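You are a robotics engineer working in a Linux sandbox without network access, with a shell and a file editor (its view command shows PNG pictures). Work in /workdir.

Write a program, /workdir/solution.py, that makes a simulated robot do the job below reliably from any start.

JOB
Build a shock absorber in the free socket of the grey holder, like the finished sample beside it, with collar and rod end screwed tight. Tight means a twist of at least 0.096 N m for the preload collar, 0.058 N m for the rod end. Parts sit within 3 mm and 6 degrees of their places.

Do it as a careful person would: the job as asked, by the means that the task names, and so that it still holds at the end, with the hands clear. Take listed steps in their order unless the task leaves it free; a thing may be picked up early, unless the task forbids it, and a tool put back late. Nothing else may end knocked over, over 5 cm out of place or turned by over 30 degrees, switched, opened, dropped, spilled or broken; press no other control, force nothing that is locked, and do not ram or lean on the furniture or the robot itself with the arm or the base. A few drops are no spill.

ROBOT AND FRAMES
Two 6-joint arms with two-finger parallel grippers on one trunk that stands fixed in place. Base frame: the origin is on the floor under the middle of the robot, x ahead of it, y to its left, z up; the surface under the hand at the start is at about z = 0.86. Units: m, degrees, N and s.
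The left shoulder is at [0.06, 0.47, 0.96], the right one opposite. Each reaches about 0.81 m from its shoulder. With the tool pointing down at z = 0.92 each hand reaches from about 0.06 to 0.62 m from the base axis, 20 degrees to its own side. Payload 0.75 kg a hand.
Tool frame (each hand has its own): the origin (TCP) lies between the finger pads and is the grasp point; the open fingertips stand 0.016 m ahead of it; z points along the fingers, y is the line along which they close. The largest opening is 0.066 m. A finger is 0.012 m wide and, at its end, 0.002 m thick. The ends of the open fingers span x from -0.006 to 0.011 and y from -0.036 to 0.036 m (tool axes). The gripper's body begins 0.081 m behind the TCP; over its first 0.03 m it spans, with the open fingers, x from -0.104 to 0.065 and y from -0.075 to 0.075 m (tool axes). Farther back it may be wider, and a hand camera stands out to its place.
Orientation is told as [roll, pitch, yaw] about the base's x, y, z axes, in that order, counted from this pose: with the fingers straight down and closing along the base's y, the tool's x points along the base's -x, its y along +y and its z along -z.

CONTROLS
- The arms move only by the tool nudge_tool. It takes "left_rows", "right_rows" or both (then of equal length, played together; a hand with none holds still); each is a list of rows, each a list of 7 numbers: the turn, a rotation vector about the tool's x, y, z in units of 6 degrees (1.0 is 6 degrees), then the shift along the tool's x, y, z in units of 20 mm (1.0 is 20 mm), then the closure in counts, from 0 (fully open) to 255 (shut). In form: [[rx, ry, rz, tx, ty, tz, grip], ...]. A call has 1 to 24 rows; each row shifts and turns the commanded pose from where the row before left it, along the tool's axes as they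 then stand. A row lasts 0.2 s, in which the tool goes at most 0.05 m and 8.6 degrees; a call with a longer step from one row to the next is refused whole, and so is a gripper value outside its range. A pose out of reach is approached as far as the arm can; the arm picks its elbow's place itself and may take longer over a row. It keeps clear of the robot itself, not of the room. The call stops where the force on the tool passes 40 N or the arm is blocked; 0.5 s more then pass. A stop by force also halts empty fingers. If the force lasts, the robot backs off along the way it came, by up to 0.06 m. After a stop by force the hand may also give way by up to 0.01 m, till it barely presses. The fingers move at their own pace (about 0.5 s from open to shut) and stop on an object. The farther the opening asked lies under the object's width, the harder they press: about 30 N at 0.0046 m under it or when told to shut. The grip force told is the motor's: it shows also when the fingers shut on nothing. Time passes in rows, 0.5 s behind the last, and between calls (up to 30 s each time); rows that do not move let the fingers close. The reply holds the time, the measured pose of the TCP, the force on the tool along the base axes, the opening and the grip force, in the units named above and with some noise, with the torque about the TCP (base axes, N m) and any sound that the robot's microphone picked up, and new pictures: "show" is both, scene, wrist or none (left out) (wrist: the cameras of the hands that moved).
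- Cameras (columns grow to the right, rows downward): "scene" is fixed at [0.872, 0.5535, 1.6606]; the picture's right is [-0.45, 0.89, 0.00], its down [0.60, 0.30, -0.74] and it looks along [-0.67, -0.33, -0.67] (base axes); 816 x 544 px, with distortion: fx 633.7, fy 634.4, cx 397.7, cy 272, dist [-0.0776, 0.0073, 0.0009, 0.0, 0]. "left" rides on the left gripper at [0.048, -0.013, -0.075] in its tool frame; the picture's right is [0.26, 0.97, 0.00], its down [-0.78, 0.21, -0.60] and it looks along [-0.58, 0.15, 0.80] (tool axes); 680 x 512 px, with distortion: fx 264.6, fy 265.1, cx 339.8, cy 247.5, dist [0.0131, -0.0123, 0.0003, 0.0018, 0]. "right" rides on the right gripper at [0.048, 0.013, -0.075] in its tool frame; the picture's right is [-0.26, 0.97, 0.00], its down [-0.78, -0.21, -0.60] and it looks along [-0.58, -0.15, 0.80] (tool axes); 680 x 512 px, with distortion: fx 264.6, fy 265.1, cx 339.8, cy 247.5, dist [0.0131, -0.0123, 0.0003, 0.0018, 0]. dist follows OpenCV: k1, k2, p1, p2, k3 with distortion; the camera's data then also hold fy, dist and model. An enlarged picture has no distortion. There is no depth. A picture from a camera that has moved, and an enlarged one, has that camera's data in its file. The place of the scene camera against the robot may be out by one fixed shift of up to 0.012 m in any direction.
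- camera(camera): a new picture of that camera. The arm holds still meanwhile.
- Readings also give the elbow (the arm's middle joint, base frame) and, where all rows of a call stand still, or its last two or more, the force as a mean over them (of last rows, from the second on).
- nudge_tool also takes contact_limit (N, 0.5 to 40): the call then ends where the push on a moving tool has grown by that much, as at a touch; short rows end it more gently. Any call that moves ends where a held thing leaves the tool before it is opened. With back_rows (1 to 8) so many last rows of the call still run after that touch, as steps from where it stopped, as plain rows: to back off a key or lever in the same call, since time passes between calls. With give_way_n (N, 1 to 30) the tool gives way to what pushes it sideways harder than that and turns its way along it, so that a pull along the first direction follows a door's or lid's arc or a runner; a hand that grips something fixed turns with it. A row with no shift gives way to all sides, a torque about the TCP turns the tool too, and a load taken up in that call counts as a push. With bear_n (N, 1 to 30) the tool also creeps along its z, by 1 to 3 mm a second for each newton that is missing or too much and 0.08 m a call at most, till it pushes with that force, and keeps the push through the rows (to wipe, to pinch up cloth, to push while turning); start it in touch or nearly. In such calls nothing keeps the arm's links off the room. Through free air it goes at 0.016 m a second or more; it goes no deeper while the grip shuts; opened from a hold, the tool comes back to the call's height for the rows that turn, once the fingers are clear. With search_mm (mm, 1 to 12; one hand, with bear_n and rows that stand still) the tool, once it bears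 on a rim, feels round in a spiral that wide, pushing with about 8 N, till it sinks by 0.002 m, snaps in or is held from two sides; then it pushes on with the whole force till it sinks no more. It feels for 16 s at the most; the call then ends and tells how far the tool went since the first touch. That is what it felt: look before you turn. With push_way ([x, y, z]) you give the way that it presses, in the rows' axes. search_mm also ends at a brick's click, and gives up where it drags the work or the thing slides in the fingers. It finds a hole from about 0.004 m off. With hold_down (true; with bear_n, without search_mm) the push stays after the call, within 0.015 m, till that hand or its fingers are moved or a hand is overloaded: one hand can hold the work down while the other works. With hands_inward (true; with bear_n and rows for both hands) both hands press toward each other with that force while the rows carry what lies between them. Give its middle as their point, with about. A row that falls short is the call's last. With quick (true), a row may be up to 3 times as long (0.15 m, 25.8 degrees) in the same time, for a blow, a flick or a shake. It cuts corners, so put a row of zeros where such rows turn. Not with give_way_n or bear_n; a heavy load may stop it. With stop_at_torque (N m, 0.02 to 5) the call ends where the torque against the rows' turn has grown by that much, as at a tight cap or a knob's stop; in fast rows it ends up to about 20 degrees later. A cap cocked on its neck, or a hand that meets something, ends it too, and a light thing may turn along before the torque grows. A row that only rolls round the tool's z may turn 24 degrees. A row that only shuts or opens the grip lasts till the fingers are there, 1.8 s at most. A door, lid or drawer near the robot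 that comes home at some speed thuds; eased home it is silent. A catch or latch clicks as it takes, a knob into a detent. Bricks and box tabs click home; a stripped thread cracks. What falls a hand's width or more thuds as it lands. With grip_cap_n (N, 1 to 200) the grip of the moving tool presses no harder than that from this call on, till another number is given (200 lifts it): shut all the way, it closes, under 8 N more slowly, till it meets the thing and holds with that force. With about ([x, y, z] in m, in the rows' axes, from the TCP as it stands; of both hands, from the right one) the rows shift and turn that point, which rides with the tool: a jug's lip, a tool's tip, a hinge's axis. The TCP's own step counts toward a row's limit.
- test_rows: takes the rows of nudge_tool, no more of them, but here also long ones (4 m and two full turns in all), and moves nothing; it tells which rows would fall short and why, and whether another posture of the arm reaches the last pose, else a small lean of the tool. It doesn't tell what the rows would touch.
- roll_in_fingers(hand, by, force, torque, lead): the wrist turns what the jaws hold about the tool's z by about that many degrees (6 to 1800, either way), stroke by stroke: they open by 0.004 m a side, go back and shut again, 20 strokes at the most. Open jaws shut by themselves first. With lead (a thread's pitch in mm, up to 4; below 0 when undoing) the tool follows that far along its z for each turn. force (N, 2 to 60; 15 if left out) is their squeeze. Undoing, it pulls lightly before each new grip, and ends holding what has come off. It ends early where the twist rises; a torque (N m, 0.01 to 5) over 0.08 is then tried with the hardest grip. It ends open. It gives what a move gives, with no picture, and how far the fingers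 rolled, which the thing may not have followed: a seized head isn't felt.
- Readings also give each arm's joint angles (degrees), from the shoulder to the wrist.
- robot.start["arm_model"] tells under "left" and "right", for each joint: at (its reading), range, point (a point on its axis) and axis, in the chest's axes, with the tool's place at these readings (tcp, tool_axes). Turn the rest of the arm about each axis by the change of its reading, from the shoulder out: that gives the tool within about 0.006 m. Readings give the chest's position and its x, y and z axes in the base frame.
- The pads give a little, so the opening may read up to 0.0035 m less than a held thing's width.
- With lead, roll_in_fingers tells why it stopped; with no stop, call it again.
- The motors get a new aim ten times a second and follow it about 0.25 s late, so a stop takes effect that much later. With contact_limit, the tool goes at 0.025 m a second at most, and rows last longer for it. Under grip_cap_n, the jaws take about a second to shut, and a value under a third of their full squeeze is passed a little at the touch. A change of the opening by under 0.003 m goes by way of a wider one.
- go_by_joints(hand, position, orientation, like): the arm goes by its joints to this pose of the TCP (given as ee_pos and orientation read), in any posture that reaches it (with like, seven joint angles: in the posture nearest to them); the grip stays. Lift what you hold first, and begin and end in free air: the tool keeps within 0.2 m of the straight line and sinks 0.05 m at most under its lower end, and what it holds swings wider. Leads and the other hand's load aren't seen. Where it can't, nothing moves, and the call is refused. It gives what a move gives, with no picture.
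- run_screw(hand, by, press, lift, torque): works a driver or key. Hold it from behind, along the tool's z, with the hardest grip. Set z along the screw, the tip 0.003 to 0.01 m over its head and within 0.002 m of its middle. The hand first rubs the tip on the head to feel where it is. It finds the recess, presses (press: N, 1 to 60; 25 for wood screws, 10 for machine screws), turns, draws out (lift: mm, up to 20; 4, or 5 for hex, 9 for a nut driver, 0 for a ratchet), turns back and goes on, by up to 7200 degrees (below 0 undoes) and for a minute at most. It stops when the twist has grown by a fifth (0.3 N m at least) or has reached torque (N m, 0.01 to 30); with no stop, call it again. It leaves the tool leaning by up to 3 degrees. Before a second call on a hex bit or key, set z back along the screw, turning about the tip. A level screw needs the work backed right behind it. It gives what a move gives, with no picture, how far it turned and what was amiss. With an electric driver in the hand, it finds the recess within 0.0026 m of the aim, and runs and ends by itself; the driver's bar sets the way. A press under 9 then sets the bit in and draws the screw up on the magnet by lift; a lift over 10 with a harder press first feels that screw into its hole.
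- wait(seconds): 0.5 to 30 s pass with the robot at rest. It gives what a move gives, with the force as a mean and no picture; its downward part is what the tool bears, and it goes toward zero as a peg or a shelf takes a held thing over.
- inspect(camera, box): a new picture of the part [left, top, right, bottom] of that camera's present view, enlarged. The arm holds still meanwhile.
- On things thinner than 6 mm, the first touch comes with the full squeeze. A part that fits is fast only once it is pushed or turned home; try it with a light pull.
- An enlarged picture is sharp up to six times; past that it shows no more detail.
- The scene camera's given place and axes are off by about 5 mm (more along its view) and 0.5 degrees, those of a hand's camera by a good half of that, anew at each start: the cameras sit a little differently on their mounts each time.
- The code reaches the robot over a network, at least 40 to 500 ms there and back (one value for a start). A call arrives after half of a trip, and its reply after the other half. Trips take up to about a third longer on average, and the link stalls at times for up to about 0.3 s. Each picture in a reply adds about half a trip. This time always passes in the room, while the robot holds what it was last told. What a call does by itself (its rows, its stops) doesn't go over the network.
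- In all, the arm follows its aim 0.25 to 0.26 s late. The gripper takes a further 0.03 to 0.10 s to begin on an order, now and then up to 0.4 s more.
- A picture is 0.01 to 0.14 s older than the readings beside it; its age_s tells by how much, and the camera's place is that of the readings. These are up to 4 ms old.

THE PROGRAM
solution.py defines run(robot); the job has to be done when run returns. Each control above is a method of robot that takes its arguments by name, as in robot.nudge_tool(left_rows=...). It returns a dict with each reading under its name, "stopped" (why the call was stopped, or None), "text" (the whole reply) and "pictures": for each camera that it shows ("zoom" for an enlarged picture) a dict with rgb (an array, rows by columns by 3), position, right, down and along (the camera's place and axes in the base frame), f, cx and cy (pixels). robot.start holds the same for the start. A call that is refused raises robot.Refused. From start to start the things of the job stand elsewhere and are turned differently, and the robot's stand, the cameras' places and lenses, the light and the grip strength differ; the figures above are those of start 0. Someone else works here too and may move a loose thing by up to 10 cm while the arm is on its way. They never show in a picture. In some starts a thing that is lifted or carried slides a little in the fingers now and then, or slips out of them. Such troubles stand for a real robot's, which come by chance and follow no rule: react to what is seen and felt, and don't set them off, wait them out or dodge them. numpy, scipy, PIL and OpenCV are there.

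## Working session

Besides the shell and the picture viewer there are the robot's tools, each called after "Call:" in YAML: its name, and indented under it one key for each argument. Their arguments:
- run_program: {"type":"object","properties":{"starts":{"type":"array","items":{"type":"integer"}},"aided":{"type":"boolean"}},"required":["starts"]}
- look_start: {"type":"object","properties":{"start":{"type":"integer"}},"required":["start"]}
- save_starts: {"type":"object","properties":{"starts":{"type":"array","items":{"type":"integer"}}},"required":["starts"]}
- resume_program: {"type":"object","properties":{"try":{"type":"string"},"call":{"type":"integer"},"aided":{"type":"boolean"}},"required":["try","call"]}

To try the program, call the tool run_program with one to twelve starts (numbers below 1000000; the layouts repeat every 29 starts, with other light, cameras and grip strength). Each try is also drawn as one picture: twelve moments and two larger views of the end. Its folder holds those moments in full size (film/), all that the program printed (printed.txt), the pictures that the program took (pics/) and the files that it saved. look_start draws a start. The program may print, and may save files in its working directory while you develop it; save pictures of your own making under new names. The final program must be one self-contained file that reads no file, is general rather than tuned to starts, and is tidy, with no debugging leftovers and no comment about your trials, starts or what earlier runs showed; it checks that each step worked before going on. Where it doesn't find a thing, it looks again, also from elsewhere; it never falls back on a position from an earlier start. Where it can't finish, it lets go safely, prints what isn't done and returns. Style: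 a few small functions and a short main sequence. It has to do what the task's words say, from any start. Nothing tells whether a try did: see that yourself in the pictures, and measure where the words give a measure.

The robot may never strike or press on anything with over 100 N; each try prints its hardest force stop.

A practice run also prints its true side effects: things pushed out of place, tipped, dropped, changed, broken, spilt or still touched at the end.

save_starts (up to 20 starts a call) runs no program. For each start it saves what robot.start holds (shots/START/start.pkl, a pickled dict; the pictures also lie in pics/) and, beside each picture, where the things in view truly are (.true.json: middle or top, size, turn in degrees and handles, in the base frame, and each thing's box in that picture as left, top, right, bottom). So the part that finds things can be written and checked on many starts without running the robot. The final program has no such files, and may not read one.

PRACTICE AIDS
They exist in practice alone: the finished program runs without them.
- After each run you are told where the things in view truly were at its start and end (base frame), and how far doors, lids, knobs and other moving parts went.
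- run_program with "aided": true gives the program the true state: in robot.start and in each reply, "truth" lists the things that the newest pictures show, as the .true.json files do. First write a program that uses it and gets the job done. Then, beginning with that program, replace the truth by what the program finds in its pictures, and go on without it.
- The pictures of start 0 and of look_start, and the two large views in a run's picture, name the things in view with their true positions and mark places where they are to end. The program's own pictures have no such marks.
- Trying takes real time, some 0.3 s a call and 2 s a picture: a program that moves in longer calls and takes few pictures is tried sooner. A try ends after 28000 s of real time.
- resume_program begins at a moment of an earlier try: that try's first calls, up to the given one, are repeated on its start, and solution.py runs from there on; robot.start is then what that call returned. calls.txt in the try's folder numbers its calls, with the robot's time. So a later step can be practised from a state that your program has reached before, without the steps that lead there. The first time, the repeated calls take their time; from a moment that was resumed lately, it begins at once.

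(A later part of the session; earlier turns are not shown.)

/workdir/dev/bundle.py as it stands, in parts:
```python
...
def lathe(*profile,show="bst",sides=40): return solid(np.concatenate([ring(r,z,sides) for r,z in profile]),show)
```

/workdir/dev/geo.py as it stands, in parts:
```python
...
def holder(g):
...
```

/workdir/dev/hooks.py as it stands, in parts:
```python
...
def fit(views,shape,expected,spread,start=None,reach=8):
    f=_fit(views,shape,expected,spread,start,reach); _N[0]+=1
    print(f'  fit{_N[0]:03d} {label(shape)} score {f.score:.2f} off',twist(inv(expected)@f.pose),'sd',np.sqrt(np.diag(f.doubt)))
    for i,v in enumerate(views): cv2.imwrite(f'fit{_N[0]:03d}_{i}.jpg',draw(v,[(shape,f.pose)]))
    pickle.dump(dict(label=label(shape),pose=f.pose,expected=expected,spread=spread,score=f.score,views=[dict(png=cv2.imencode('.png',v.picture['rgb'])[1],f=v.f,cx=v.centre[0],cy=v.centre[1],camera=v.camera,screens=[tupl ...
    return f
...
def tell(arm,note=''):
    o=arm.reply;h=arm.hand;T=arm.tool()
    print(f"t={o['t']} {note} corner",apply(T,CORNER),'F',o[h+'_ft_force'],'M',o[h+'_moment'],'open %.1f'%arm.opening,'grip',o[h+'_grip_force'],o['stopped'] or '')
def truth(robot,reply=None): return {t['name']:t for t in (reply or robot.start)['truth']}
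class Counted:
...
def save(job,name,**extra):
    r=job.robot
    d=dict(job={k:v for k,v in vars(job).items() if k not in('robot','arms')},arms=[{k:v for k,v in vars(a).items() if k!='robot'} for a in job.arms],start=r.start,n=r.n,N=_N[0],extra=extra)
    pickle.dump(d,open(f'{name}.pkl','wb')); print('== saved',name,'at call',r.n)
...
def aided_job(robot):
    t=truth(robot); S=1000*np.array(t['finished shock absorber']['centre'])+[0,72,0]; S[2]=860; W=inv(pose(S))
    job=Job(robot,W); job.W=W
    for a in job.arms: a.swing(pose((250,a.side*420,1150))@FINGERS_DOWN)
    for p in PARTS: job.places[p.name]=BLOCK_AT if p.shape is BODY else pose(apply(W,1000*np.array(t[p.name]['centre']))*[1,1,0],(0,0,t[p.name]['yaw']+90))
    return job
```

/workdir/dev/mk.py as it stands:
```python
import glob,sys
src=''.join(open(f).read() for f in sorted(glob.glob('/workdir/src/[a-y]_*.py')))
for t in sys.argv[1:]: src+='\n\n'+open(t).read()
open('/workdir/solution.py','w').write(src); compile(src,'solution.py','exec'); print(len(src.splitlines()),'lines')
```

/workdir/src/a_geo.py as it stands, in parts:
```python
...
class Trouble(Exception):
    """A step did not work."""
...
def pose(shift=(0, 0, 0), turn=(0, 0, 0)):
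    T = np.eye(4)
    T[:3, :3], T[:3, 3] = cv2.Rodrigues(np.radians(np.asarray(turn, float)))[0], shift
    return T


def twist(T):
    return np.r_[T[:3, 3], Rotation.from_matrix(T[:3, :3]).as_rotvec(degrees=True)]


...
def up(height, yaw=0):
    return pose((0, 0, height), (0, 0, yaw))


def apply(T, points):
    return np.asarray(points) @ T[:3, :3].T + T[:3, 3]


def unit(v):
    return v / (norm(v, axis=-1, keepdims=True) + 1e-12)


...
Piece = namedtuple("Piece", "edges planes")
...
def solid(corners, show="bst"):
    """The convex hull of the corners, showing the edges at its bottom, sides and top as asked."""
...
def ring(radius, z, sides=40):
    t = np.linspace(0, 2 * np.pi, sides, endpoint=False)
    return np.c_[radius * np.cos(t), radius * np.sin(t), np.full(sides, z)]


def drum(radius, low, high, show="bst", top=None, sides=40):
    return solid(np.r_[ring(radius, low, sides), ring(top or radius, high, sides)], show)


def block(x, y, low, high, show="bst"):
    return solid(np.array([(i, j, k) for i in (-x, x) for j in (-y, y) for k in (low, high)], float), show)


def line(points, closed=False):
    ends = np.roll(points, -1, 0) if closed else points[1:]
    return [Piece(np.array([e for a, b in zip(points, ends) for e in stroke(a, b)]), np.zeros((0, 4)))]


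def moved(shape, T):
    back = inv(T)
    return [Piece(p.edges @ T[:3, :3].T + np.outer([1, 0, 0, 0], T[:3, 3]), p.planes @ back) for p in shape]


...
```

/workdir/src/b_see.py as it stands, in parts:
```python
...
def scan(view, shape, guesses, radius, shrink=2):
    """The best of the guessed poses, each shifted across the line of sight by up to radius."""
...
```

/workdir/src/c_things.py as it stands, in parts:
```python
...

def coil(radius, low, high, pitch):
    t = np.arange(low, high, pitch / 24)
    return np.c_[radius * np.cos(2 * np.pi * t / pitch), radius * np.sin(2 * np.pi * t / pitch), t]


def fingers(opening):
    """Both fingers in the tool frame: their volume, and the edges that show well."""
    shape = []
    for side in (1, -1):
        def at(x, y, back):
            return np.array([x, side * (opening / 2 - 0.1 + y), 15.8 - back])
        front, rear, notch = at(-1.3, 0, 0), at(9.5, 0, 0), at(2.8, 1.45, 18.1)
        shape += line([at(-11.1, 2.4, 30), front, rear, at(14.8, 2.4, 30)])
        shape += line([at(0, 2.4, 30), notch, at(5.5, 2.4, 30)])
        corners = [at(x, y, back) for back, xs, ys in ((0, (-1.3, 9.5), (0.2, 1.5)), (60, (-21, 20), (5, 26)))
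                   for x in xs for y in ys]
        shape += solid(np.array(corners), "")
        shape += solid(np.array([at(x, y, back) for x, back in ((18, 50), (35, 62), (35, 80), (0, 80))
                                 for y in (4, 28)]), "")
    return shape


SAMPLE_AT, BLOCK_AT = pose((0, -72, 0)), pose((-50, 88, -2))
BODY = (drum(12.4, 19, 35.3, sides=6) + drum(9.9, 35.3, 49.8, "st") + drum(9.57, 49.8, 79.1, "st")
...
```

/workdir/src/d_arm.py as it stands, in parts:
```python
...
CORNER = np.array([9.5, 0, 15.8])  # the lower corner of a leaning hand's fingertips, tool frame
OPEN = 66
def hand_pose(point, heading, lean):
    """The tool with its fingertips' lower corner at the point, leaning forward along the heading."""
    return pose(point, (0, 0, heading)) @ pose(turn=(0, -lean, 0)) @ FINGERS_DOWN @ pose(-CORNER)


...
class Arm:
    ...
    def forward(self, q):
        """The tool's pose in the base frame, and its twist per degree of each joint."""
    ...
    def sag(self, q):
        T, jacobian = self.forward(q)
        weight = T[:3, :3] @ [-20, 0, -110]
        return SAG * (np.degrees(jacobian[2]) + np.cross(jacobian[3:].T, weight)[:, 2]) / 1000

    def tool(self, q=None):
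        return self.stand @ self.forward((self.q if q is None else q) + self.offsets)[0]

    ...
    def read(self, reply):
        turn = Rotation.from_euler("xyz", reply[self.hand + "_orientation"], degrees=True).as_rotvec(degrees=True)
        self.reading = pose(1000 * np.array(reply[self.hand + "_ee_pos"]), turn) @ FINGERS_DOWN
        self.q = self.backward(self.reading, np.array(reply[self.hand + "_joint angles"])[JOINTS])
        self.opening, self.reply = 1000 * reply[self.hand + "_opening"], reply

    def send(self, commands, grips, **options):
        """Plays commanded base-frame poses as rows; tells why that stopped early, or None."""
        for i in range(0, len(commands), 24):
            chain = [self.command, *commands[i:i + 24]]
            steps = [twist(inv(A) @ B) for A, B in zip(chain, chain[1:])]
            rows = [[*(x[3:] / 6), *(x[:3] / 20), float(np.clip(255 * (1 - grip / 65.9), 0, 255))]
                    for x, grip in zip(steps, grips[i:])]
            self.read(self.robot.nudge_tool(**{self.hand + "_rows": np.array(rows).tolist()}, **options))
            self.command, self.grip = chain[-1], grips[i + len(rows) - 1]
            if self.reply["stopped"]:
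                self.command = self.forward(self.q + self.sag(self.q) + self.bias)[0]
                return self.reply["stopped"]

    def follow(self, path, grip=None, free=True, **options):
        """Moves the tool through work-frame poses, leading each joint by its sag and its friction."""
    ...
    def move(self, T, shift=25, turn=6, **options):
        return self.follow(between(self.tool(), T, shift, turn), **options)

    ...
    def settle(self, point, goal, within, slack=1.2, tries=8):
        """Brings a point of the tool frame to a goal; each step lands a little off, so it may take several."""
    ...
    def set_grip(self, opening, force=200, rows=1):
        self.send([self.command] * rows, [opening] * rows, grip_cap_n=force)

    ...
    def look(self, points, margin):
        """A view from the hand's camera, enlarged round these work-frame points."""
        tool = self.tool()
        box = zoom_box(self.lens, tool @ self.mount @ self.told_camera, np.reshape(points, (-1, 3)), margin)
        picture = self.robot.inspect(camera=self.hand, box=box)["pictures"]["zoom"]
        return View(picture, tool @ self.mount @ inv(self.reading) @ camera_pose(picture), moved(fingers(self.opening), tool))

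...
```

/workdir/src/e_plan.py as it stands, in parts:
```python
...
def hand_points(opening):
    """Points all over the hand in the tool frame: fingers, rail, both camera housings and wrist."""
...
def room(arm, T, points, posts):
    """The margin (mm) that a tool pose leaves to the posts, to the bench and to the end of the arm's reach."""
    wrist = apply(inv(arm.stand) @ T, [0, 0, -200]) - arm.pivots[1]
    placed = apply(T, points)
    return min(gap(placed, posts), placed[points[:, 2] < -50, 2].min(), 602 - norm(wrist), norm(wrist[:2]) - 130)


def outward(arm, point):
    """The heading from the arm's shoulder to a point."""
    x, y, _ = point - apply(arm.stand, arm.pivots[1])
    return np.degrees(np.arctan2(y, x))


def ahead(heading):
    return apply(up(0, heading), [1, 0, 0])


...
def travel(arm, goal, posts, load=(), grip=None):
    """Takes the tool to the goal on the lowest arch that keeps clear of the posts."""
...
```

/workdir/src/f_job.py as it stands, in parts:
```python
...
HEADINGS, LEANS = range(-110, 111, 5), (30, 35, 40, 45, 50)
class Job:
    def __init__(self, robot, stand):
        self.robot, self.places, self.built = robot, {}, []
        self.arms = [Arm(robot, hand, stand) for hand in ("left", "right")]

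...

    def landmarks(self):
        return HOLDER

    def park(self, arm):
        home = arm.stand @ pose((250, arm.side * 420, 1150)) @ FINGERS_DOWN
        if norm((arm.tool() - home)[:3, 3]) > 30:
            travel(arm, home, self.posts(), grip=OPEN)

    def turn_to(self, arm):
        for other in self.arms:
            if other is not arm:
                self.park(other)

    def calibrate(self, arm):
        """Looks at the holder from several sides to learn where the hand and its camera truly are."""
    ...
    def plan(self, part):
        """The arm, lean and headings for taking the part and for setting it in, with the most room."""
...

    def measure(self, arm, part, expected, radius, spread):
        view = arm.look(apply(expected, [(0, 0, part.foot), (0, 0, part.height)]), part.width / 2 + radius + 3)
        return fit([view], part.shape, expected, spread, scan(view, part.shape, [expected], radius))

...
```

View /workdir/view/a.png

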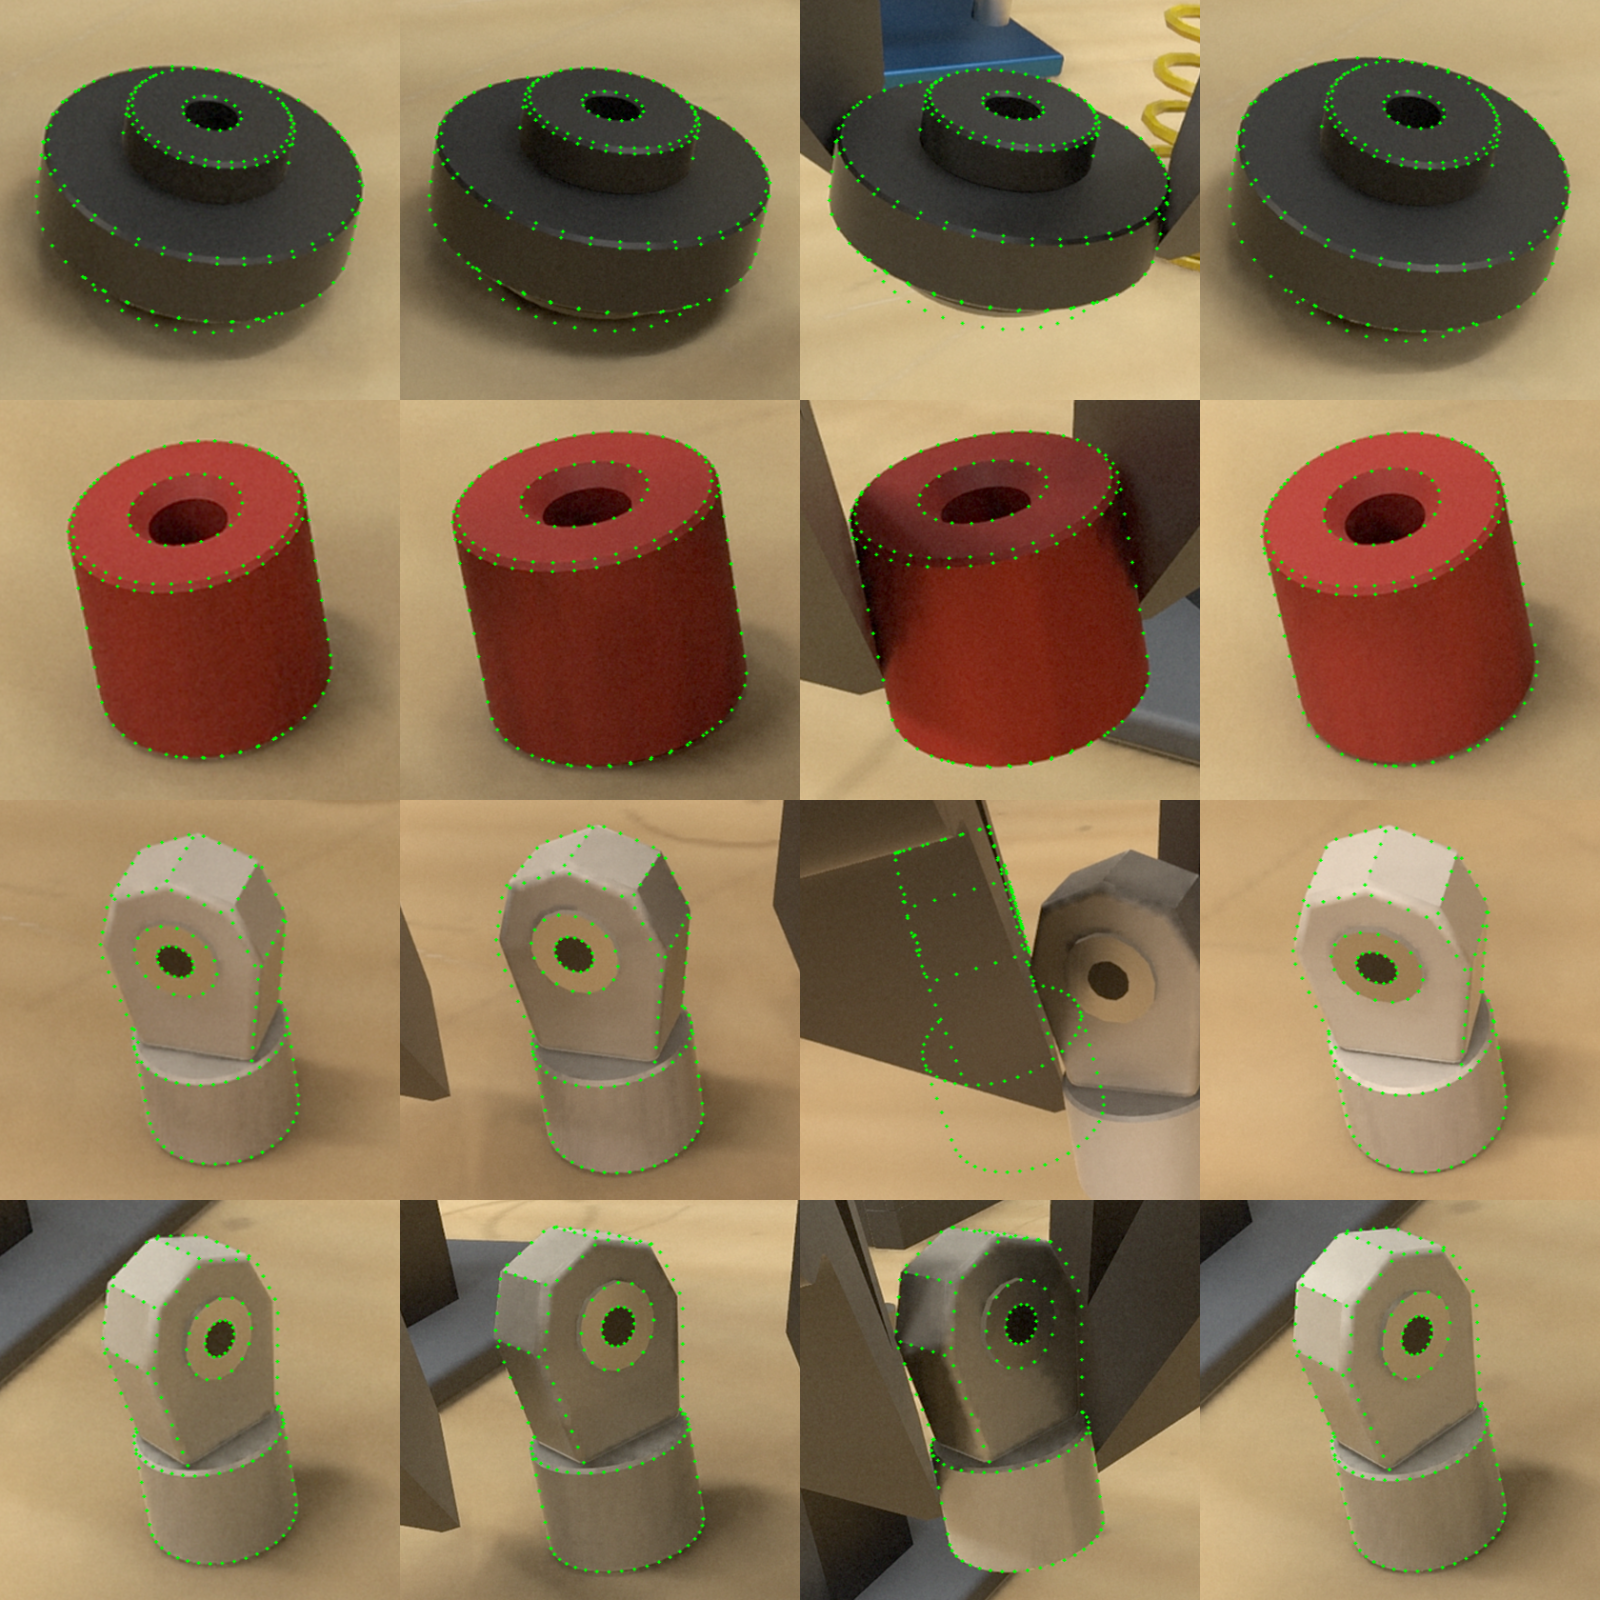

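```bash
cd /workdir && grep -E "^t=" runs/016_start3/printed.txt | sed -n 17,28p | cut -c1-130; grep -rh ">>" runs/*/printed.txt | sed 's/[0-9]\+/N/g' | sort | uniq -c | sort -rn | head | cut -c1-400
```

```text
t=513.2 shut corner [ 0.71 -0.07 35.62] F [-1.4, 2.2, 1.4] M [0.08, 0.1, 0.1] open 28.8 grip 18.6 
t=514.9 turned corner [ 1.09 -0.6  35.72] F [-1.4, 3.9, -1.9] M [-0.19, 0.0, -0.06] open 28.6 grip 18.3 stopped in row 3 (left han
t=525.0 shut corner [-1.16  0.18 30.96] F [-3.6, 7.1, 0.6] M [-0.19, -0.05, -0.12] open 31.7 grip 19.1 
t=526.1 turned corner [-0.9   0.53 34.49] F [-3.3, 5.7, -0.5] M [-0.11, -0.01, -0.1] open 28.8 grip 17.4 stopped in row 2 (left ha
t=537.8 shut corner [-0.85  0.21 29.48] F [-1.5, 3.1, 0.7] M [0.08, -0.06, 0.09] open 33.0 grip 19.6 
t=538.8 turned corner [-1.9   0.31 30.82] F [-3.0, 6.4, -2.2] M [-0.15, -0.03, -0.01] open 32.1 grip 16.5 stopped in row 2 (left h
t=550.5 shut corner [-0.52  0.33 30.57] F [-2.3, 4.3, 0.6] M [-0.18, 0.0, -0.06] open 32.1 grip 18.7 
t=555.1 turned corner [ 0.37  1.07 32.15] F [-3.7, 4.6, 0.8] M [0.06, 0.02, 0.15] open 28.6 grip 19.6 
t=563.1 shut corner [-0.09  0.39 32.44] F [-3.3, 6.7, -0.2] M [-0.15, -0.06, -0.04] open 28.6 grip 33.0 
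t=564.6 turned corner [ 0.32  0.24 33.3 ] F [-1.7, 5.2, -1.2] M [-0.21, -0.02, -0.06] open 28.3 grip 31.9 stopped in row 3 (left h
t=574.8 shut corner [-0.9   0.46 29.94] F [0.0, -1.0, 1.8] M [0.38, -0.12, 0.46] open 32.1 grip 32.7 
t=578.9 turned corner [ 0.22  1.07 32.18] F [-6.1, 6.4, -1.5] M [0.0, -0.19, 0.36] open 28.3 grip 33.6 
      4    >> N nudge_tool stopped in row N (left hand): the torque grew by the amount asked; the commanded pose is now the measured one ['stopped in row N (left hand): the torque grew by the amount asked; the commanded pose is now the measured one']
```

```bash
cd /workdir && python3 - <<'EOF'
import re
p='src/a_geo.py'; s=open(p).read()
s=s.replace('''def drum(radius, low, high, show="bst", top=None, sides=40):
    return solid(np.r_[ring(radius, low, sides), ring(top or radius, high, sides)], show)
''','''def lathe(profile, show="bst", sides=40):
    return solid(np.concatenate([ring(radius, z, sides) for radius, z in profile]), show)


def drum(radius, low, high, show="bst", bevel=0, sides=40):
    profile = [(radius - bevel, low), (radius, low + bevel), (radius, high - bevel), (radius - bevel, high)]
    return lathe(sorted(set(profile)), show, sides)
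''')
s=s.replace('''def moved(shape, T):''','''def circle(radius, z, sides=20):
    return line(ring(radius, z, sides), True)


def wire(path, radius, sides=18):
    edges = []
    for a, b in zip(path, path[1:]):
        along = unit(b - a)
        across = unit(np.cross(along, [0, 0, 1]))
        out = ring(1, 0, 2 * sides) @ [across, np.cross(along, across), along]
        edges += [[(a + b) / 2 + radius * out[k - 1], along, out[k - 2], out[k]] for k in range(0, 2 * sides, 2)]
    return [Piece(np.array(edges), np.zeros((0, 4)))]


def moved(shape, T):''')
open(p,'w').write(s)

p='src/c_things.py'; s=open(p).read()
s=s[:s.index('def coil')]+s[s.index('def fingers'):s.index('SAMPLE_AT')]+'''def eye():
    profile = ((4.85, 8.7), (6.76, 18.74), (5.06, 23.9), (0, 26))
    shape = solid(np.unique([(x, side * y, z) for x in (-3.54, 3.54) for side in (1, -1) for y, z in profile], axis=0), "st")
    return shape + [p for x in (-3.88, 3.88) for r in (1.57, 3.52) for p in moved(circle(r, 0, 16), pose((x, 0, 18.95), (0, 90, 0)))]


def spring():
    coil = np.tile(ring(11.85, 0, 12), (8, 1))[:85] + np.outer(np.linspace(3, 62, 85), [0, 0, 1])
    ends = [drum(12.7, z, z + 2)[0]._replace(planes=np.zeros((0, 4))) for z in (0, 63)]
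    return wire(coil, 1.04) + ends + circle(10.45, 2, 40) + circle(10.45, 65, 40)


SAMPLE_AT, BLOCK_AT = pose((0, -72, 0)), pose((-50, 88, -2))
BODY = (drum(12.4, 18, 34.2, sides=6) + drum(9.9, 34.2, 48.7, "st") + drum(9.57, 48.7, 78, "st")
        + lathe([(9.57, 78), (7.48, 80.5)], "t") + drum(7.48, 80.5, 85, "st") + drum(2, 85, 118, "s") + drum(2, 118, 126.2, "t"))
COLLAR = drum(15, 0, 9) + circle(10.2, 9, 40)
STOP = drum(7, 0, 12, bevel=0.3) + circle(3.4, 12)
SPRING = spring()
CUP = drum(9, 0, 4, "") + drum(13.5, 4, 10, bevel=0.3) + drum(7, 9.7, 14, "st", 0.3) + circle(2.4, 14)
ROD_END = drum(6.5, 0, 9, bevel=0.3) + eye()
SOCKET = drum(17, 4.6, 30, sides=6)
HOLDER = (moved(block(30.36, 64.73, -1.1, 4.6, "bt"), pose((0, -36, 0))) + SOCKET + circle(14.4, 30, 6)
          + [p for x in (-25.26, 25.26) for y in (-95.25, 23.25) for p in moved(circle(2.3, 4.6, 12), pose((x, y, 0)))]
          + moved(SOCKET + drum(15, 34.8, 43.9) + drum(9.57, 43.9, 78, "s") + drum(9, 43.9, 109, "")
                  + moved(CUP, up(104.7)) + moved(ROD_END, up(119.2)), SAMPLE_AT))

# Heights count from a part's own origin: `hold` is where the fingertips go, `foot` its lowest point.
# `meet`, `rest` and `seat` are the origin's heights over the bench where it first meets the build, where
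# it comes to rest by its weight, and where it ends. `torque` (N m) is what it is screwed to.
Part = namedtuple("Part", "name shape width foot height hold squeeze meet rest seat torque")
PARTS = [Part("shock body", BODY, 19, 7, 126, 55, 15, 23, 0, 0, 0),
         Part("preload collar", COLLAR, 30, 0, 9, 3, 10, 126.2, 38.2, 34.2, 0.14),
         Part("bump stop", STOP, 14, 0, 12, 4, 10, 126.2, 85, 85, 0),
         Part("shock spring", SPRING, 25, 0, 65, 45, 10, 126.2, 43.2, 43.2, 0),
         Part("spring cup", CUP, 27, 0, 14, 4, 10, 126.2, 104.2, 104.2, 0),
         Part("rod end", ROD_END, 13, 0, 26, 3.5, 12, 126.2, 122, 119.2, 0.09)]
'''
open(p,'w').write(s)

p='src/d_arm.py'; s=open(p).read()
s=s.replace("self.command = self.forward(self.q + self.sag(self.q) + self.bias)[0]\n                return","self.command = self.reading\n                return")
open(p,'w').write(s)

p='src/f_job.py'; s=open(p).read()
s=s[:s.index('    def measure(')]+'''    def measure(self, arm, shape, expected, span, radius, spread, screens=(), guesses=()):
        """Looks at a shape between two of its heights, up to `radius` from where it is expected."""
        view = arm.look(apply(expected, [(0, 0, z) for z in span]), 17 + radius)
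        view.screens += screens
        return fit([view], shape, expected, spread, scan(view, shape, [expected, *guesses], radius))

    def pick(self, arm, part, lean, heading):
        place, opening, span = self.places[part.name], part.width + 18, (part.foot, part.height)

        def grasp(above=0):
            spot = apply(place, [0, 0, part.hold]) + (0.5 if part.height < 30 else 4) * ahead(heading)
            return hand_pose(spot + above * (np.eye(3)[2] - 0.5 * ahead(heading)), heading, lean)

        travel(arm, grasp(35), self.posts(), grip=OPEN)
        place = self.measure(arm, part.shape, place, span, 10, [5, 5, 1.5, 0.3, 0.3, 10]).pose
        arm.move(grasp(8), 10, grip=opening)
        place = self.measure(arm, part.shape, place, span, 2, [2, 2, 1, 0.3, 0.3, 3]).pose
        arm.move(grasp(), 4)
        arm.settle(CORNER, apply(grasp(), CORNER), 1.2, 1.5, 3)
        arm.set_grip(0, part.squeeze, 7)
        tell(arm, "gripped")
        held = inv(arm.tool()) @ place
        held[1, 3] -= apply(held, [0, 0, part.hold])[1]
        del self.places[part.name]
        arm.move(up(40) @ arm.tool(), 8)
        return self.in_hand(arm, part, held)

    def in_hand(self, arm, part, held, screens=()):
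        expected = arm.tool() @ held
        turned = [expected @ up(0, yaw) for yaw in range(-30, 31, 10)] * (part.shape is ROD_END)
        found = self.measure(arm, part.shape, expected, (part.foot, part.height), 2, [1.5, 1.5, 1.5, 2, 2, 10], screens, turned)
        return inv(arm.tool()) @ found.pose

    def sight(self, arm, screens=()):
        """Corrects the arm's stand by a look at the holder."""
        view = arm.look([(0, 0, 0), (0, 0, 126), (0, -72, 0), (0, -72, 100)], 28)
        view.screens += screens
        found = fit([view], HOLDER, np.eye(4), [1.2] * 3 + [0.35] * 3)
        if found.score > 0.5:
            arm.stand = inv(found.pose) @ arm.stand

    def find_axis(self, arm, screens=(), span=(45, 126)):
        """Measures how the build stands in its socket."""
        if self.build:
            self.axis = self.measure(arm, self.build, self.axis, span, 2, [1.2, 1.2, 0.8, 0.7, 0.7, 2], screens).pose

    def over(self, part, held, height, heading, lean):
        """The tool pose that holds the part on the build's axis at this height."""
        x, y, _ = (hand_pose((0, 0, 0), heading, lean) @ held)[:3, 0]
        return self.axis @ up(height, 0 if part.shape is BODY else np.degrees(np.arctan2(y, x))) @ inv(held)

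    def thread(self, arm, part, held, lean, heading):
        """Brings the part over the build and lowers it until it has entered."""
        def over(height):
            return self.over(part, held, height, heading, lean)

        load = apply(held, np.r_[ring(part.width / 2, part.foot, 8), ring(part.width / 2, part.height, 8)])
        travel(arm, pose(-60 * ahead(heading)) @ over(part.meet + 16), self.posts(), load)
        self.sight(arm, self.build + moved(part.shape, arm.tool() @ held))
        self.find_axis(arm, moved(part.shape, arm.tool() @ held))
        for attempt in range(4):
            arm.move(over(part.meet + 13), 10)
            arm.move(over(part.meet + 8), 3)
            held = self.in_hand(arm, part, held)
            self.find_axis(arm, moved(part.shape, arm.tool() @ held))
            arm.move(over(part.meet + 2.5), 2)
            foot = apply(held, [0, 0, part.foot])
            arm.settle(foot, apply(over(part.meet + 3), foot), 0.5, 1.8)
            print("hover", twist(inv(self.axis) @ arm.tool() @ held), "axis", twist(self.axis))
            arm.move(over(max(part.meet - 8, part.rest - 2)), 2, free=False)
            tell(arm, "pushed")
            held = self.in_hand(arm, part, held, moved(self.build, self.axis))
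            height = (inv(self.axis) @ arm.tool() @ held)[2, 3]
            print("pushed", twist(inv(self.axis) @ arm.tool() @ held))
            if height < part.meet - 2.5:
                return held
        raise Trouble(f"the {part.name} does not go on")

    def lower(self, arm, part, held, lean, heading):
        """Lowers the threaded part to where it rests, and lets go."""
        if part.rest + 2 < (inv(self.axis) @ arm.tool() @ held)[2, 3]:
            arm.move(self.over(part, held, part.rest, heading, lean), 4, free=False)
        tell(arm, "lowered")
        where = inv(self.axis) @ arm.tool() @ held
        arm.set_grip(part.width + 14, rows=3)
        arm.move(pose([0, 0, 12] - 25 * ahead(heading)) @ arm.tool(), 8)
        return up(part.rest, twist(where)[5])

    def seated(self, arm, part, where):
        """How the part sits on the build."""
        self.find_axis(arm, moved(part.shape, self.axis @ where))
        higher = [self.axis @ where @ up(z) for z in (-3, 3, 6)]
        found = self.measure(arm, part.shape, self.axis @ where, (part.foot, part.height), 2, [1, 1, 3, 1, 1, 10],
                             moved(self.build, self.axis), higher)
        return inv(self.axis) @ found.pose

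    def plan_turns(self, part):
        """The arm, lean and headings for the longest clockwise stroke round the build."""
        points, posts = hand_points(part.width + 14), [p for p in self.posts(build=False) if p[:2] != (0, 0)]
        strokes = []
        for arm in self.arms:
            for lean in LEANS:
                free = [h for h in HEADINGS if abs(h - outward(arm, np.zeros(3))) < 55
                        and room(arm, hand_pose((0, 0, part.seat), h, lean), points, posts) > 9]
                for run in np.split(free, np.flatnonzero(np.diff(free) > 5) + 1):
                    if len(run):
                        strokes.append((run[-1] - run[0] - 0.8 * abs(lean - 35), (arm, lean, run[-1], run[0])))
        return max(strokes, key=lambda entry: entry[0])[1]

    def tighten(self, part, where):
        arm, lean, first, last = self.plan_turns(part)
        print("turns", arm.hand, lean, first, last)
        self.turn_to(arm)
        opening = part.width + 14

        def arc(start, end, sink=0):
            spot = apply(self.axis, [0, 0, where[2, 3] + (0 if part.shape is COLLAR else 3) - sink])
            return [hand_pose(spot, h, lean) for h in np.linspace(start, end, int(abs(end - start) / 6) + 2)]

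        middle = (first + last) / 2
        travel(arm, pose([0, 0, 20] - 40 * ahead(middle)) @ arc(middle, middle)[0], self.posts(), grip=opening)
        where = self.seated(arm, part, where)
        arm.move(arc(middle, middle)[0], 6)
        heading = middle
        for stroke in range(40):
            arm.follow(arc(heading, first))
            arm.set_grip(0, 20, 6)
            tell(arm, "shut")
            tight = arm.follow(arc(first, last, 0.5), free=False, stop_at_torque=part.torque)
            tell(arm, "turned")
            heading = np.degrees(np.arctan2(*arm.tool()[1::-1, 2]))
            arm.follow([arm.tool()] * 2, opening, free=False)
            where = where @ up(0, heading - first)
            if tight or stroke % 3 == 2 or part.shape is ROD_END:
                where = self.seated(arm, part, where)
                print("stroke", stroke, heading, twist(where), self.robot.truth[part.name])
            if tight and where[2, 3] < part.seat + 1:
                arm.move(pose([0, 0, 12] - 25 * ahead(heading)) @ arm.tool(), 8)
                return where
        raise Trouble(f"the {part.name} does not get tight")

    def mount(self, part):
        arm, lean, take, put = self.plan(part)
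        print("---", part.name, arm.hand, lean, take, put)
        self.turn_to(arm)
        held = self.pick(arm, part, lean, take)
        held = self.thread(arm, part, held, lean, put)
        where = self.lower(arm, part, held, lean, put)
        self.built.append(part.name)
        where = self.seated(arm, part, where)
        print("seated", twist(where), self.robot.truth[part.name])
        save(self, part.name.split()[-1] + "_on", where=where)
        if part.torque:
            where = self.tighten(part, where)
        self.build = self.build + moved(part.shape, where if self.build else np.eye(4))
        save(self, part.name.split()[-1])
'''
s=s.replace("self.robot, self.places, self.built = robot, {}, []","self.robot, self.places, self.built, self.build, self.axis = robot, {}, [], [], np.eye(4)")
s=s.replace('''    def landmarks(self):
        return HOLDER

''','')
open(p,'w').write(s)
EOF
cat > dev/e6.py <<'EOF'
def run(robot):
    robot=Counted(robot); job=aided_job(robot)
    for a in job.arms: job.calibrate(a)
    save(job,'cal')
    for part in PARTS: job.mount(part)
    for a in job.arms: job.park(a)
EOF
python3 dev/mk.py dev/hooks.py dev/e6.py && cd dev && python3 -c "
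from lib import *
for p in PARTS: print(p.name,sum(len(q.edges) for q in p.shape),sum(len(q.planes) for q in p.shape))
print(sum(len(q.edges) for q in HOLDER))"
```

```text
827 lines
shock body 2562 260
preload collar 440 42
bump stop 580 122
shock spring 1832 0
spring cup 700 286
rod end 629 131
3417
```

Call:
run_program:
  starts: [3,9,4]
  aided: true

```text
start 3: the program crashed; ended at 74 s after 53 calls; force stops 0; side effects: none; picture: runs/017_start3/film.png
truly, at the start (base frame, m): shock body middle [0.375, 0.058, 0.925], turned -90.0 degrees; bump stop middle [0.282, 0.091, 0.866], turned 32.0 degrees; shock spring middle [0.341, -0.283, 0.892], turned 33.0 degrees; spring cup middle [0.313, -0.042, 0.867], turned -136.0 degrees; preload collar middle [0.334, -0.148, 0.865], turned 13.0 degrees; rod end middle [0.343, -0.199, 0.873], turned -94.0 degrees; finished shock absorber middle [0.425, -0.102, 0.936], turned -90.0 degrees; oil bottle cap middle [0.535, -0.182, 0.954], turned -112.0 degrees; oil bottle cap middle [0.518, -0.118, 0.954], turned -65.0 degrees; felt dauber middle [0.502, -0.303, 0.895], turned -90.0 degrees; shock oil bottle middle [0.535, -0.182, 0.909], turned -112.0 degrees; shock oil bottle middle [0.518, -0.118, 0.909], turned -65.0 degrees; tin of tyre dressing middle [0.52, -0.35, 0.864], turned -90.0 degrees; block of solder cups middle [0.568, -0.242, 0.872], turned -76.0 degrees; pinion gear middle [0.497, -0.061, 0.865], turned -40.0 degrees; pinion gear middle [0.513, -0.022, 0.865], turned -90.0 degrees
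truly, at the end (base frame, m): shock body middle [0.425, -0.03, 0.927], turned -91.0 degrees; bump stop middle [0.282, 0.091, 0.866], turned 32.0 degrees; shock spring middle [0.341, -0.283, 0.892], turned 33.0 degrees; spring cup middle [0.313, -0.042, 0.867], turned -136.0 degrees; preload collar middle [0.334, -0.148, 0.865], turned 13.0 degrees; rod end middle [0.343, -0.199, 0.873], turned -94.0 degrees; finished shock absorber middle [0.425, -0.102, 0.936], turned -90.0 degrees; pinion gear middle [0.497, -0.061, 0.865], turned -40.0 degrees; pinion gear middle [0.513, -0.022, 0.865], turned -90.0 degrees; oil bottle cap middle [0.518, -0.118, 0.954], turned -65.0 degrees; shock oil bottle middle [0.518, -0.118, 0.909], turned -65.0 degrees; pinion gear middle [0.536, -0.072, 0.865], turned 10.0 degrees; shock stand middle [0.53, 0.11, 0.877], turned -90.0 degrees; spare battery middle [0.595, 0.05, 0.872], turned -97.0 degrees; oil bottle cap middle [0.535, -0.182, 0.954], turned -112.0 degrees; shock oil bottle middle [0.535, -0.182, 0.909], turned -112.0 degrees
truly, parts that move: left rear wheel turns from 0 (shut) to 360 (open) degrees: -0 at the start, -0 to -0 on the way, -0 at the end; right rear wheel turns from 0 (shut) to 360 (open) degrees: -0 at the start, -0 to -0 on the way, -0 at the end; spur gear turns from 0 (shut) to 360 (open) degrees: -0 at the start, -0 to -0 on the way, -0 at the end; motor spindle turns from 0 (shut) to 360 (open) degrees: 0.1 at the start, 0.1 to 0.1 on the way, 0.1 at the end; run-in motor switch slides from 0 (shut) to 8 (open) mm: 0 at the start, 0 to 0 on the way, 0 at the end; speed dial turns from 0 (shut) to 180 (open) degrees: 0 at the start, 0 to 0 on the way, 0 at the end
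 0.12 0.2  0.04 0.08 0.08]
  fit010 HOLDER score 0.69 off [-0.41  0.08  0.34  0.24  0.28 -0.05] sd [0.14 0.05 0.11 0.05 0.11 0.11]
  fit011 HOLDER score 0.72 off [ 0.05  0.33 -0.31  0.3   0.14 -0.13] sd [0.12 0.07 0.1  0.08 0.11 0.1 ]
  fit012 HOLDER score 0.69 off [ 0.47 -0.71  0.22 -0.1  -0.05  0.07] sd [0.12 0.04 0.12 0.05 0.1  0.09]
== saved cal at call 25
--- shock body left 35 -55 -55
  fit013 BODY score 0.66 off [0.88 0.04 0.62 0.02 0.08 0.63] sd [0.17 0.2  0.1  0.16 0.14 1.09]
  fit014 BODY score 0.73 off [-0.15  0.82  0.51  0.07  0.04  0.17] sd [0.17 0.19 0.05 0.14 0.12 0.9 ]
t=50.2 gripped corner [-46.44  83.68  53.87] F [-1.5, 1.7, 1.5] M [0.17, 0.05, 0.01] open 18.3 grip 12.2 
  fit015 BODY score 0.78 off [-0.67 -0.14  0.11 -0.5   1.12  0.92] sd [0.14 0.15 0.05 0.12 0.11 0.89]
  fit016 HOLDER score 0.74 off [ 0.98  0.8   0.3   0.03 -0.12  0.01] sd [0.17 0.24 0.28 0.16 0.18 0.1 ]
  fit017 BODY score 0.77 off [-0.13  0.29  0.04  0.07  0.01 -1.88] sd [0.15 0.15 0.05 0.12 0.12 0.95]
hover [ 0.04  0.29 26.01  0.36 -0.39 -0.29] axis [0. 0. 0. 0. 0. 0.]
t=68.7 pushed corner [ 2.78 -5.84 71.21] F [-0.4, -0.5, 2.3] M [0.18, 0.06, -0.01] open 18.3 grip 12.0 
  fit018 BODY score 0.78 off [ 0.33  0.13 -0.11 -0.03 -0.07  1.75] sd [0.14 0.14 0.06 0.12 0.12 1.  ]
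pushed [ 0.46 -0.33 16.47  0.08 -0.45  1.63]
t=70.7 lowered corner [ 3.85 -6.11 56.91] F [0.8, -1.7, 1.3] M [0.14, 0.05, -0.03] open 18.3 grip 12.5 
  fit019 BODY score 0.66 off [-0.    0.81  0.21  0.07  0.18 -3.73] sd [0.25 0.26 0.06 0.19 0.18 1.26]
seated [-0.01  0.81  0.21  0.07  0.18 -3.63] {'name': 'shock body', 'centre': [0.425, -0.03, 0.927], 'size': [0.022, 0.025, 0.119], 'yaw': -91.0, 'tilt': 0, 'foot_top_z': [0.867, 0.986]}
== saved body_on at call 53
Traceback (most recent call last):
  File "solution.py", line 826, in run
    for part in PARTS: job.mount(part)
                       ~~~~~~~~~^^^^^^
  File "solution.py", line 760, in mount
    save(self, part.name.split()[-1])
    ~~~~^^^^^^^^^^^^^^^^^^^^^^^^^^^^^
  File "solution.py", line 806, in save
    pickle.dump(d,open(f'{name}.pkl','wb')); print('== saved',name,'at call',r.n)
    ~~~~~~~~~~~^^^^^^^^^^^^^^^^^^^^^^^^^^^^
_pickle.PicklingError: Can't pickle <class '<run_path>.Piece'>: import of module '<run_path>' failed

start 9: the program crashed; ended at 71 s after 48 calls; force stops 0; side effects: none; picture: runs/017_start9/film.png
truly, at the start (base frame, m): shock body middle [0.375, 0.058, 0.925], turned -90.0 degrees; bump stop middle [0.349, -0.055, 0.866], turned -53.0 degrees; shock spring middle [0.453, 0.073, 0.892], turned 53.0 degrees; spring cup middle [0.404, 0.146, 0.867], turned 174.0 degrees; preload collar middle [0.308, -0.008, 0.865], turned -47.0 degrees; rod end middle [0.399, -0.165, 0.873], turned 160.0 degrees; finished shock absorber middle [0.425, -0.102, 0.936], turned -90.0 degrees; oil bottle cap middle [0.518, -0.118, 0.954], turned -65.0 degrees; oil bottle cap middle [0.535, -0.182, 0.954], turned -112.0 degrees; shock oil bottle middle [0.518, -0.118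, 0.909], turned -65.0 degrees; pinion gear middle [0.497, -0.061, 0.865], turned -40.0 degrees; shock oil bottle middle [0.535, -0.182, 0.909], turned -112.0 degrees; pinion gear middle [0.513, -0.022, 0.865], turned -90.0 degrees; pinion gear middle [0.536, -0.072, 0.865], turned 10.0 degrees; shock stand middle [0.53, 0.11, 0.877], turned -90.0 degrees; shock absorber middle [0.518, 0.213, 0.867], turned 0.0 degrees
truly, at the end (base frame, m): shock body middle [0.425, -0.03, 0.927], turned -91.0 degrees; bump stop middle [0.349, -0.055, 0.866], turned -53.0 degrees; shock spring middle [0.453, 0.073, 0.892], turned 53.0 degrees; spring cup middle [0.404, 0.146, 0.867], turned 174.0 degrees; preload collar middle [0.308, -0.008, 0.865], turned -47.0 degrees; rod end middle [0.399, -0.165, 0.873], turned 160.0 degrees; finished shock absorber middle [0.425, -0.102, 0.936], turned -90.0 degrees; pinion gear middle [0.497, -0.061, 0.865], turned -40.0 degrees; pinion gear middle [0.513, -0.022, 0.865], turned -90.0 degrees; oil bottle cap middle [0.518, -0.118, 0.954], turned -65.0 degrees; shock oil bottle middle [0.518, -0.118, 0.909], turned -65.0 degrees; pinion gear middle [0.536, -0.072, 0.865], turned 10.0 degrees; shock stand middle [0.53, 0.11, 0.877], turned -90.0 degrees; spare battery middle [0.595, 0.05, 0.872], turned -97.0 degrees; oil bottle cap middle [0.535, -0.182, 0.954], turned -112.0 degrees; shock oil bottle middle [0.535, -0.182, 0.909], turned -112.0 degrees
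truly, parts that move: left rear wheel turns from 0 (shut) to 360 (open) degrees: -0 at the start, -0 to -0 on the way, -0 at the end; right rear wheel turns from 0 (shut) to 360 (open) degrees: -0 at the start, -0 to -0 on the way, -0 at the end; spur gear turns from 0 (shut) to 360 (open) degrees: -0 at the start, -0 to -0 on the way, -0 at the end
.14 0.11 0.19 0.04 0.08 0.08]
  fit010 HOLDER score 0.71 off [ 0.48  0.18 -0.31  0.24  0.    0.09] sd [0.14 0.04 0.11 0.05 0.11 0.1 ]
  fit011 HOLDER score 0.75 off [ 1.3   0.43 -0.29  0.24 -0.14  0.02] sd [0.12 0.06 0.1  0.08 0.1  0.09]
  fit012 HOLDER score 0.73 off [-0.07 -0.21 -0.12 -0.05  0.08  0.07] sd [0.12 0.04 0.12 0.04 0.1  0.08]
== saved cal at call 25
--- shock body left 35 -55 -55
  fit013 BODY score 0.67 off [ 0.42  0.08  0.54  0.04 -0.02  0.41] sd [0.18 0.22 0.1  0.17 0.15 1.09]
  fit014 BODY score 0.68 off [0.18 0.23 0.09 0.03 0.08 0.48] sd [0.18 0.22 0.05 0.15 0.13 0.92]
t=53.5 gripped corner [-46.56  83.63  52.09] F [-1.2, 1.9, 0.7] M [0.12, 0.13, 0.02] open 18.4 grip 13.4 
  fit015 BODY score 0.74 off [ 0.54 -0.24  0.5   0.16  0.01  1.84] sd [0.14 0.18 0.05 0.14 0.11 0.81]
  fit016 HOLDER score 0.72 off [ 0.92 -0.03 -0.26 -0.15 -0.05 -0.43] sd [0.17 0.24 0.28 0.17 0.17 0.09]
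  fit017 BODY score 0.72 off [-0.48 -0.21  0.03 -0.21  0.27 -2.44] sd [0.16 0.17 0.05 0.13 0.12 0.86]
hover [ 0.05  0.22 24.63  0.44  0.19 -0.2 ] axis [0. 0. 0. 0. 0. 0.]
t=65.6 pushed corner [ 1.62 -3.9  67.22] F [0.9, -2.3, 2.1] M [0.13, 0.02, -0.01] open 18.4 grip 12.9 
  fit018 BODY score 0.75 off [ 0.2   0.57 -0.18  0.1  -0.17  1.17] sd [0.14 0.16 0.05 0.13 0.12 0.98]
pushed [-1.16  1.15 14.15  0.58  0.14  0.99]
t=67.5 lowered corner [ 2.06 -3.75 54.08] F [0.1, -1.0, 3.3] M [0.18, 0.09, 0.0] open 18.4 grip 13.2 
  fit019 BODY score 0.63 off [-0.19  0.24  1.02  0.15 -0.06 -3.99] sd [0.27 0.29 0.06 0.21 0.2  1.09]
seated [-0.19  0.24  1.02  0.15 -0.06 -3.97] {'name': 'shock body', 'centre': [0.425, -0.03, 0.927], 'size': [0.022, 0.025, 0.119], 'yaw': -91.0, 'tilt': 0, 'foot_top_z': [0.867, 0.986]}
== saved body_on at call 48
Traceback (most recent call last):
  File "solution.py", line 826, in run
    for part in PARTS: job.mount(part)
                       ~~~~~~~~~^^^^^^
  File "solution.py", line 760, in mount
    save(self, part.name.split()[-1])
    ~~~~^^^^^^^^^^^^^^^^^^^^^^^^^^^^^
  File "solution.py", line 806, in save
    pickle.dump(d,open(f'{name}.pkl','wb')); print('== saved',name,'at call',r.n)
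    ~~~~~~~~~~~^^^^^^^^^^^^^^^^^^^^^^^^^^^^
_pickle.PicklingError: Can't pickle <class '<run_path>.Piece'>: import of module '<run_path>' failed

start 4: the program crashed; ended at 68 s after 50 calls; force stops 0; side effects: none; picture: runs/017_start4/film.png
truly, at the start (base frame, m): shock body middle [0.425, 0.108, 0.925], turned -90.0 degrees; bump stop middle [0.362, 0.131, 0.866], turned 22.0 degrees; shock spring middle [0.391, -0.009, 0.892], turned -102.0 degrees; spring cup middle [0.424, -0.233, 0.867], turned -93.0 degrees; preload collar middle [0.433, -0.126, 0.865], turned 115.0 degrees; rod end middle [0.466, -0.248, 0.873], turned -176.0 degrees; finished shock absorber middle [0.475, -0.052, 0.936], turned -90.0 degrees; oil bottle cap middle [0.568, -0.068, 0.954], turned -65.0 degrees; pinion gear middle [0.547, -0.011, 0.865], turned -40.0 degrees; pinion gear middle [0.563, 0.028, 0.865], turned -90.0 degrees; shock stand middle [0.58, 0.16, 0.877], turned -90.0 degrees; shock oil bottle middle [0.568, -0.068, 0.909], turned -65.0 degrees; shock absorber middle [0.568, 0.263, 0.867], turned 0.0 degrees; pinion gear middle [0.586, -0.022, 0.865], turned 10.0 degrees; oil bottle cap middle [0.585, -0.132, 0.954], turned -112.0 degrees; spare battery middle [0.645, 0.1, 0.872], turned -97.0 degrees
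truly, at the end (base frame, m): shock body middle [0.475, 0.02, 0.927], turned -90.0 degrees; bump stop middle [0.362, 0.131, 0.866], turned 22.0 degrees; shock spring middle [0.391, -0.009, 0.892], turned -102.0 degrees; spring cup middle [0.424, -0.233, 0.867], turned -93.0 degrees; preload collar middle [0.433, -0.126, 0.865], turned 115.0 degrees; rod end middle [0.466, -0.248, 0.873], turned -176.0 degrees; finished shock absorber middle [0.475, -0.052, 0.936], turned -90.0 degrees; pinion gear middle [0.547, -0.011, 0.865], turned -40.0 degrees; pinion gear middle [0.563, 0.028, 0.865], turned -90.0 degrees; oil bottle cap middle [0.568, -0.068, 0.954], turned -65.0 degrees; shock oil bottle middle [0.568, -0.068, 0.909], turned -65.0 degrees; pinion gear middle [0.586, -0.022, 0.865], turned 10.0 degrees; shock stand middle [0.58, 0.16, 0.877], turned -90.0 degrees; oil bottle cap middle [0.585, -0.132, 0.954], turned -112.0 degrees; spare battery middle [0.645, 0.1, 0.872], turned -97.0 degrees; shock oil bottle middle [0.585, -0.132, 0.909], turned -112.0 degrees
truly, parts that move: left rear wheel turns from 0 (shut) to 360 (open) degrees: -0 at the start, -0 to -0 on the way, -0 at the end; right rear wheel turns from 0 (shut) to 360 (open) degrees: -0 at the start, -0 to -0 on the way, -0 at the end
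1  0.18 0.04 0.07 0.07]
  fit010 HOLDER score 0.73 off [ 1.69 -0.18 -0.15 -0.01 -0.03 -0.13] sd [0.14 0.04 0.11 0.05 0.11 0.1 ]
  fit011 HOLDER score 0.75 off [ 0.66  0.59  0.01  0.19 -0.02  0.09] sd [0.14 0.06 0.1  0.07 0.12 0.1 ]
  fit012 HOLDER score 0.75 off [ 0.48  0.09  0.04 -0.14 -0.04  0.32] sd [0.12 0.04 0.12 0.04 0.1  0.08]
== saved cal at call 25
--- shock body left 35 -45 -45
  fit013 BODY score 0.64 off [ 0.36  0.11  0.65 -0.05  0.04  1.26] sd [0.21 0.2  0.09 0.15 0.17 0.93]
  fit014 BODY score 0.62 off [ 0.02 -0.05  0.02 -0.1  -0.01 -0.63] sd [0.21 0.19 0.06 0.14 0.15 0.92]
t=50.6 gripped corner [-46.17  84.82  53.78] F [2.8, -1.4, 0.2] M [0.06, 0.03, -0.02] open 18.1 grip 13.3 
  fit015 BODY score 0.78 off [ 0.26  0.5   0.68  0.21 -0.08 -0.21] sd [0.17 0.15 0.06 0.12 0.14 0.77]
  fit016 HOLDER score 0.62 off [-0.01  0.39  0.38  0.11 -0.02  0.23] sd [0.2  0.19 0.24 0.15 0.16 0.11]
  fit017 BODY score 0.73 off [-0.19  0.23  0.2   0.03  0.17 -0.84] sd [0.16 0.14 0.06 0.11 0.14 0.81]
hover [-0.08 -0.07 25.43 -0.45  0.84  0.6 ] axis [0. 0. 0. 0. 0. 0.]
t=63.1 pushed corner [ 4.04 -4.57 71.44] F [1.6, -0.9, 1.6] M [0.1, 0.14, 0.0] open 18.1 grip 12.9 
  fit018 BODY score 0.69 off [-0.01  0.36 -0.31  0.05  0.05  0.33] sd [0.18 0.13 0.06 0.11 0.15 1.03]
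pushed [ 0.29 -0.79 16.88 -0.41  0.5   0.84]
t=65.0 lowered corner [ 4.65 -4.39 56.15] F [-1.3, 2.0, 1.0] M [0.05, -0.04, -0.02] open 18.1 grip 13.0 
  fit019 BODY score 0.58 off [ 0.26  0.05  0.23 -0.07 -0.03 -1.78] sd [0.28 0.24 0.07 0.18 0.22 1.56]
seated [ 0.26  0.05  0.23 -0.07 -0.03 -1.2 ] {'name': 'shock body', 'centre': [0.475, 0.02, 0.927], 'size': [0.022, 0.025, 0.119], 'yaw': -90.0, 'tilt': 0, 'foot_top_z': [0.867, 0.986]}
== saved body_on at call 50
Traceback (most recent call last):
  File "solution.py", line 826, in run
    for part in PARTS: job.mount(part)
                       ~~~~~~~~~^^^^^^
  File "solution.py", line 760, in mount
    save(self, part.name.split()[-1])
    ~~~~^^^^^^^^^^^^^^^^^^^^^^^^^^^^^
  File "solution.py", line 806, in save
    pickle.dump(d,open(f'{name}.pkl','wb')); print('== saved',name,'at call',r.n)
    ~~~~~~~~~~~^^^^^^^^^^^^^^^^^^^^^^^^^^^^
_pickle.PicklingError: Can't pickle <class '<run_path>.Piece'>: import of module '<run_path>' failed
```

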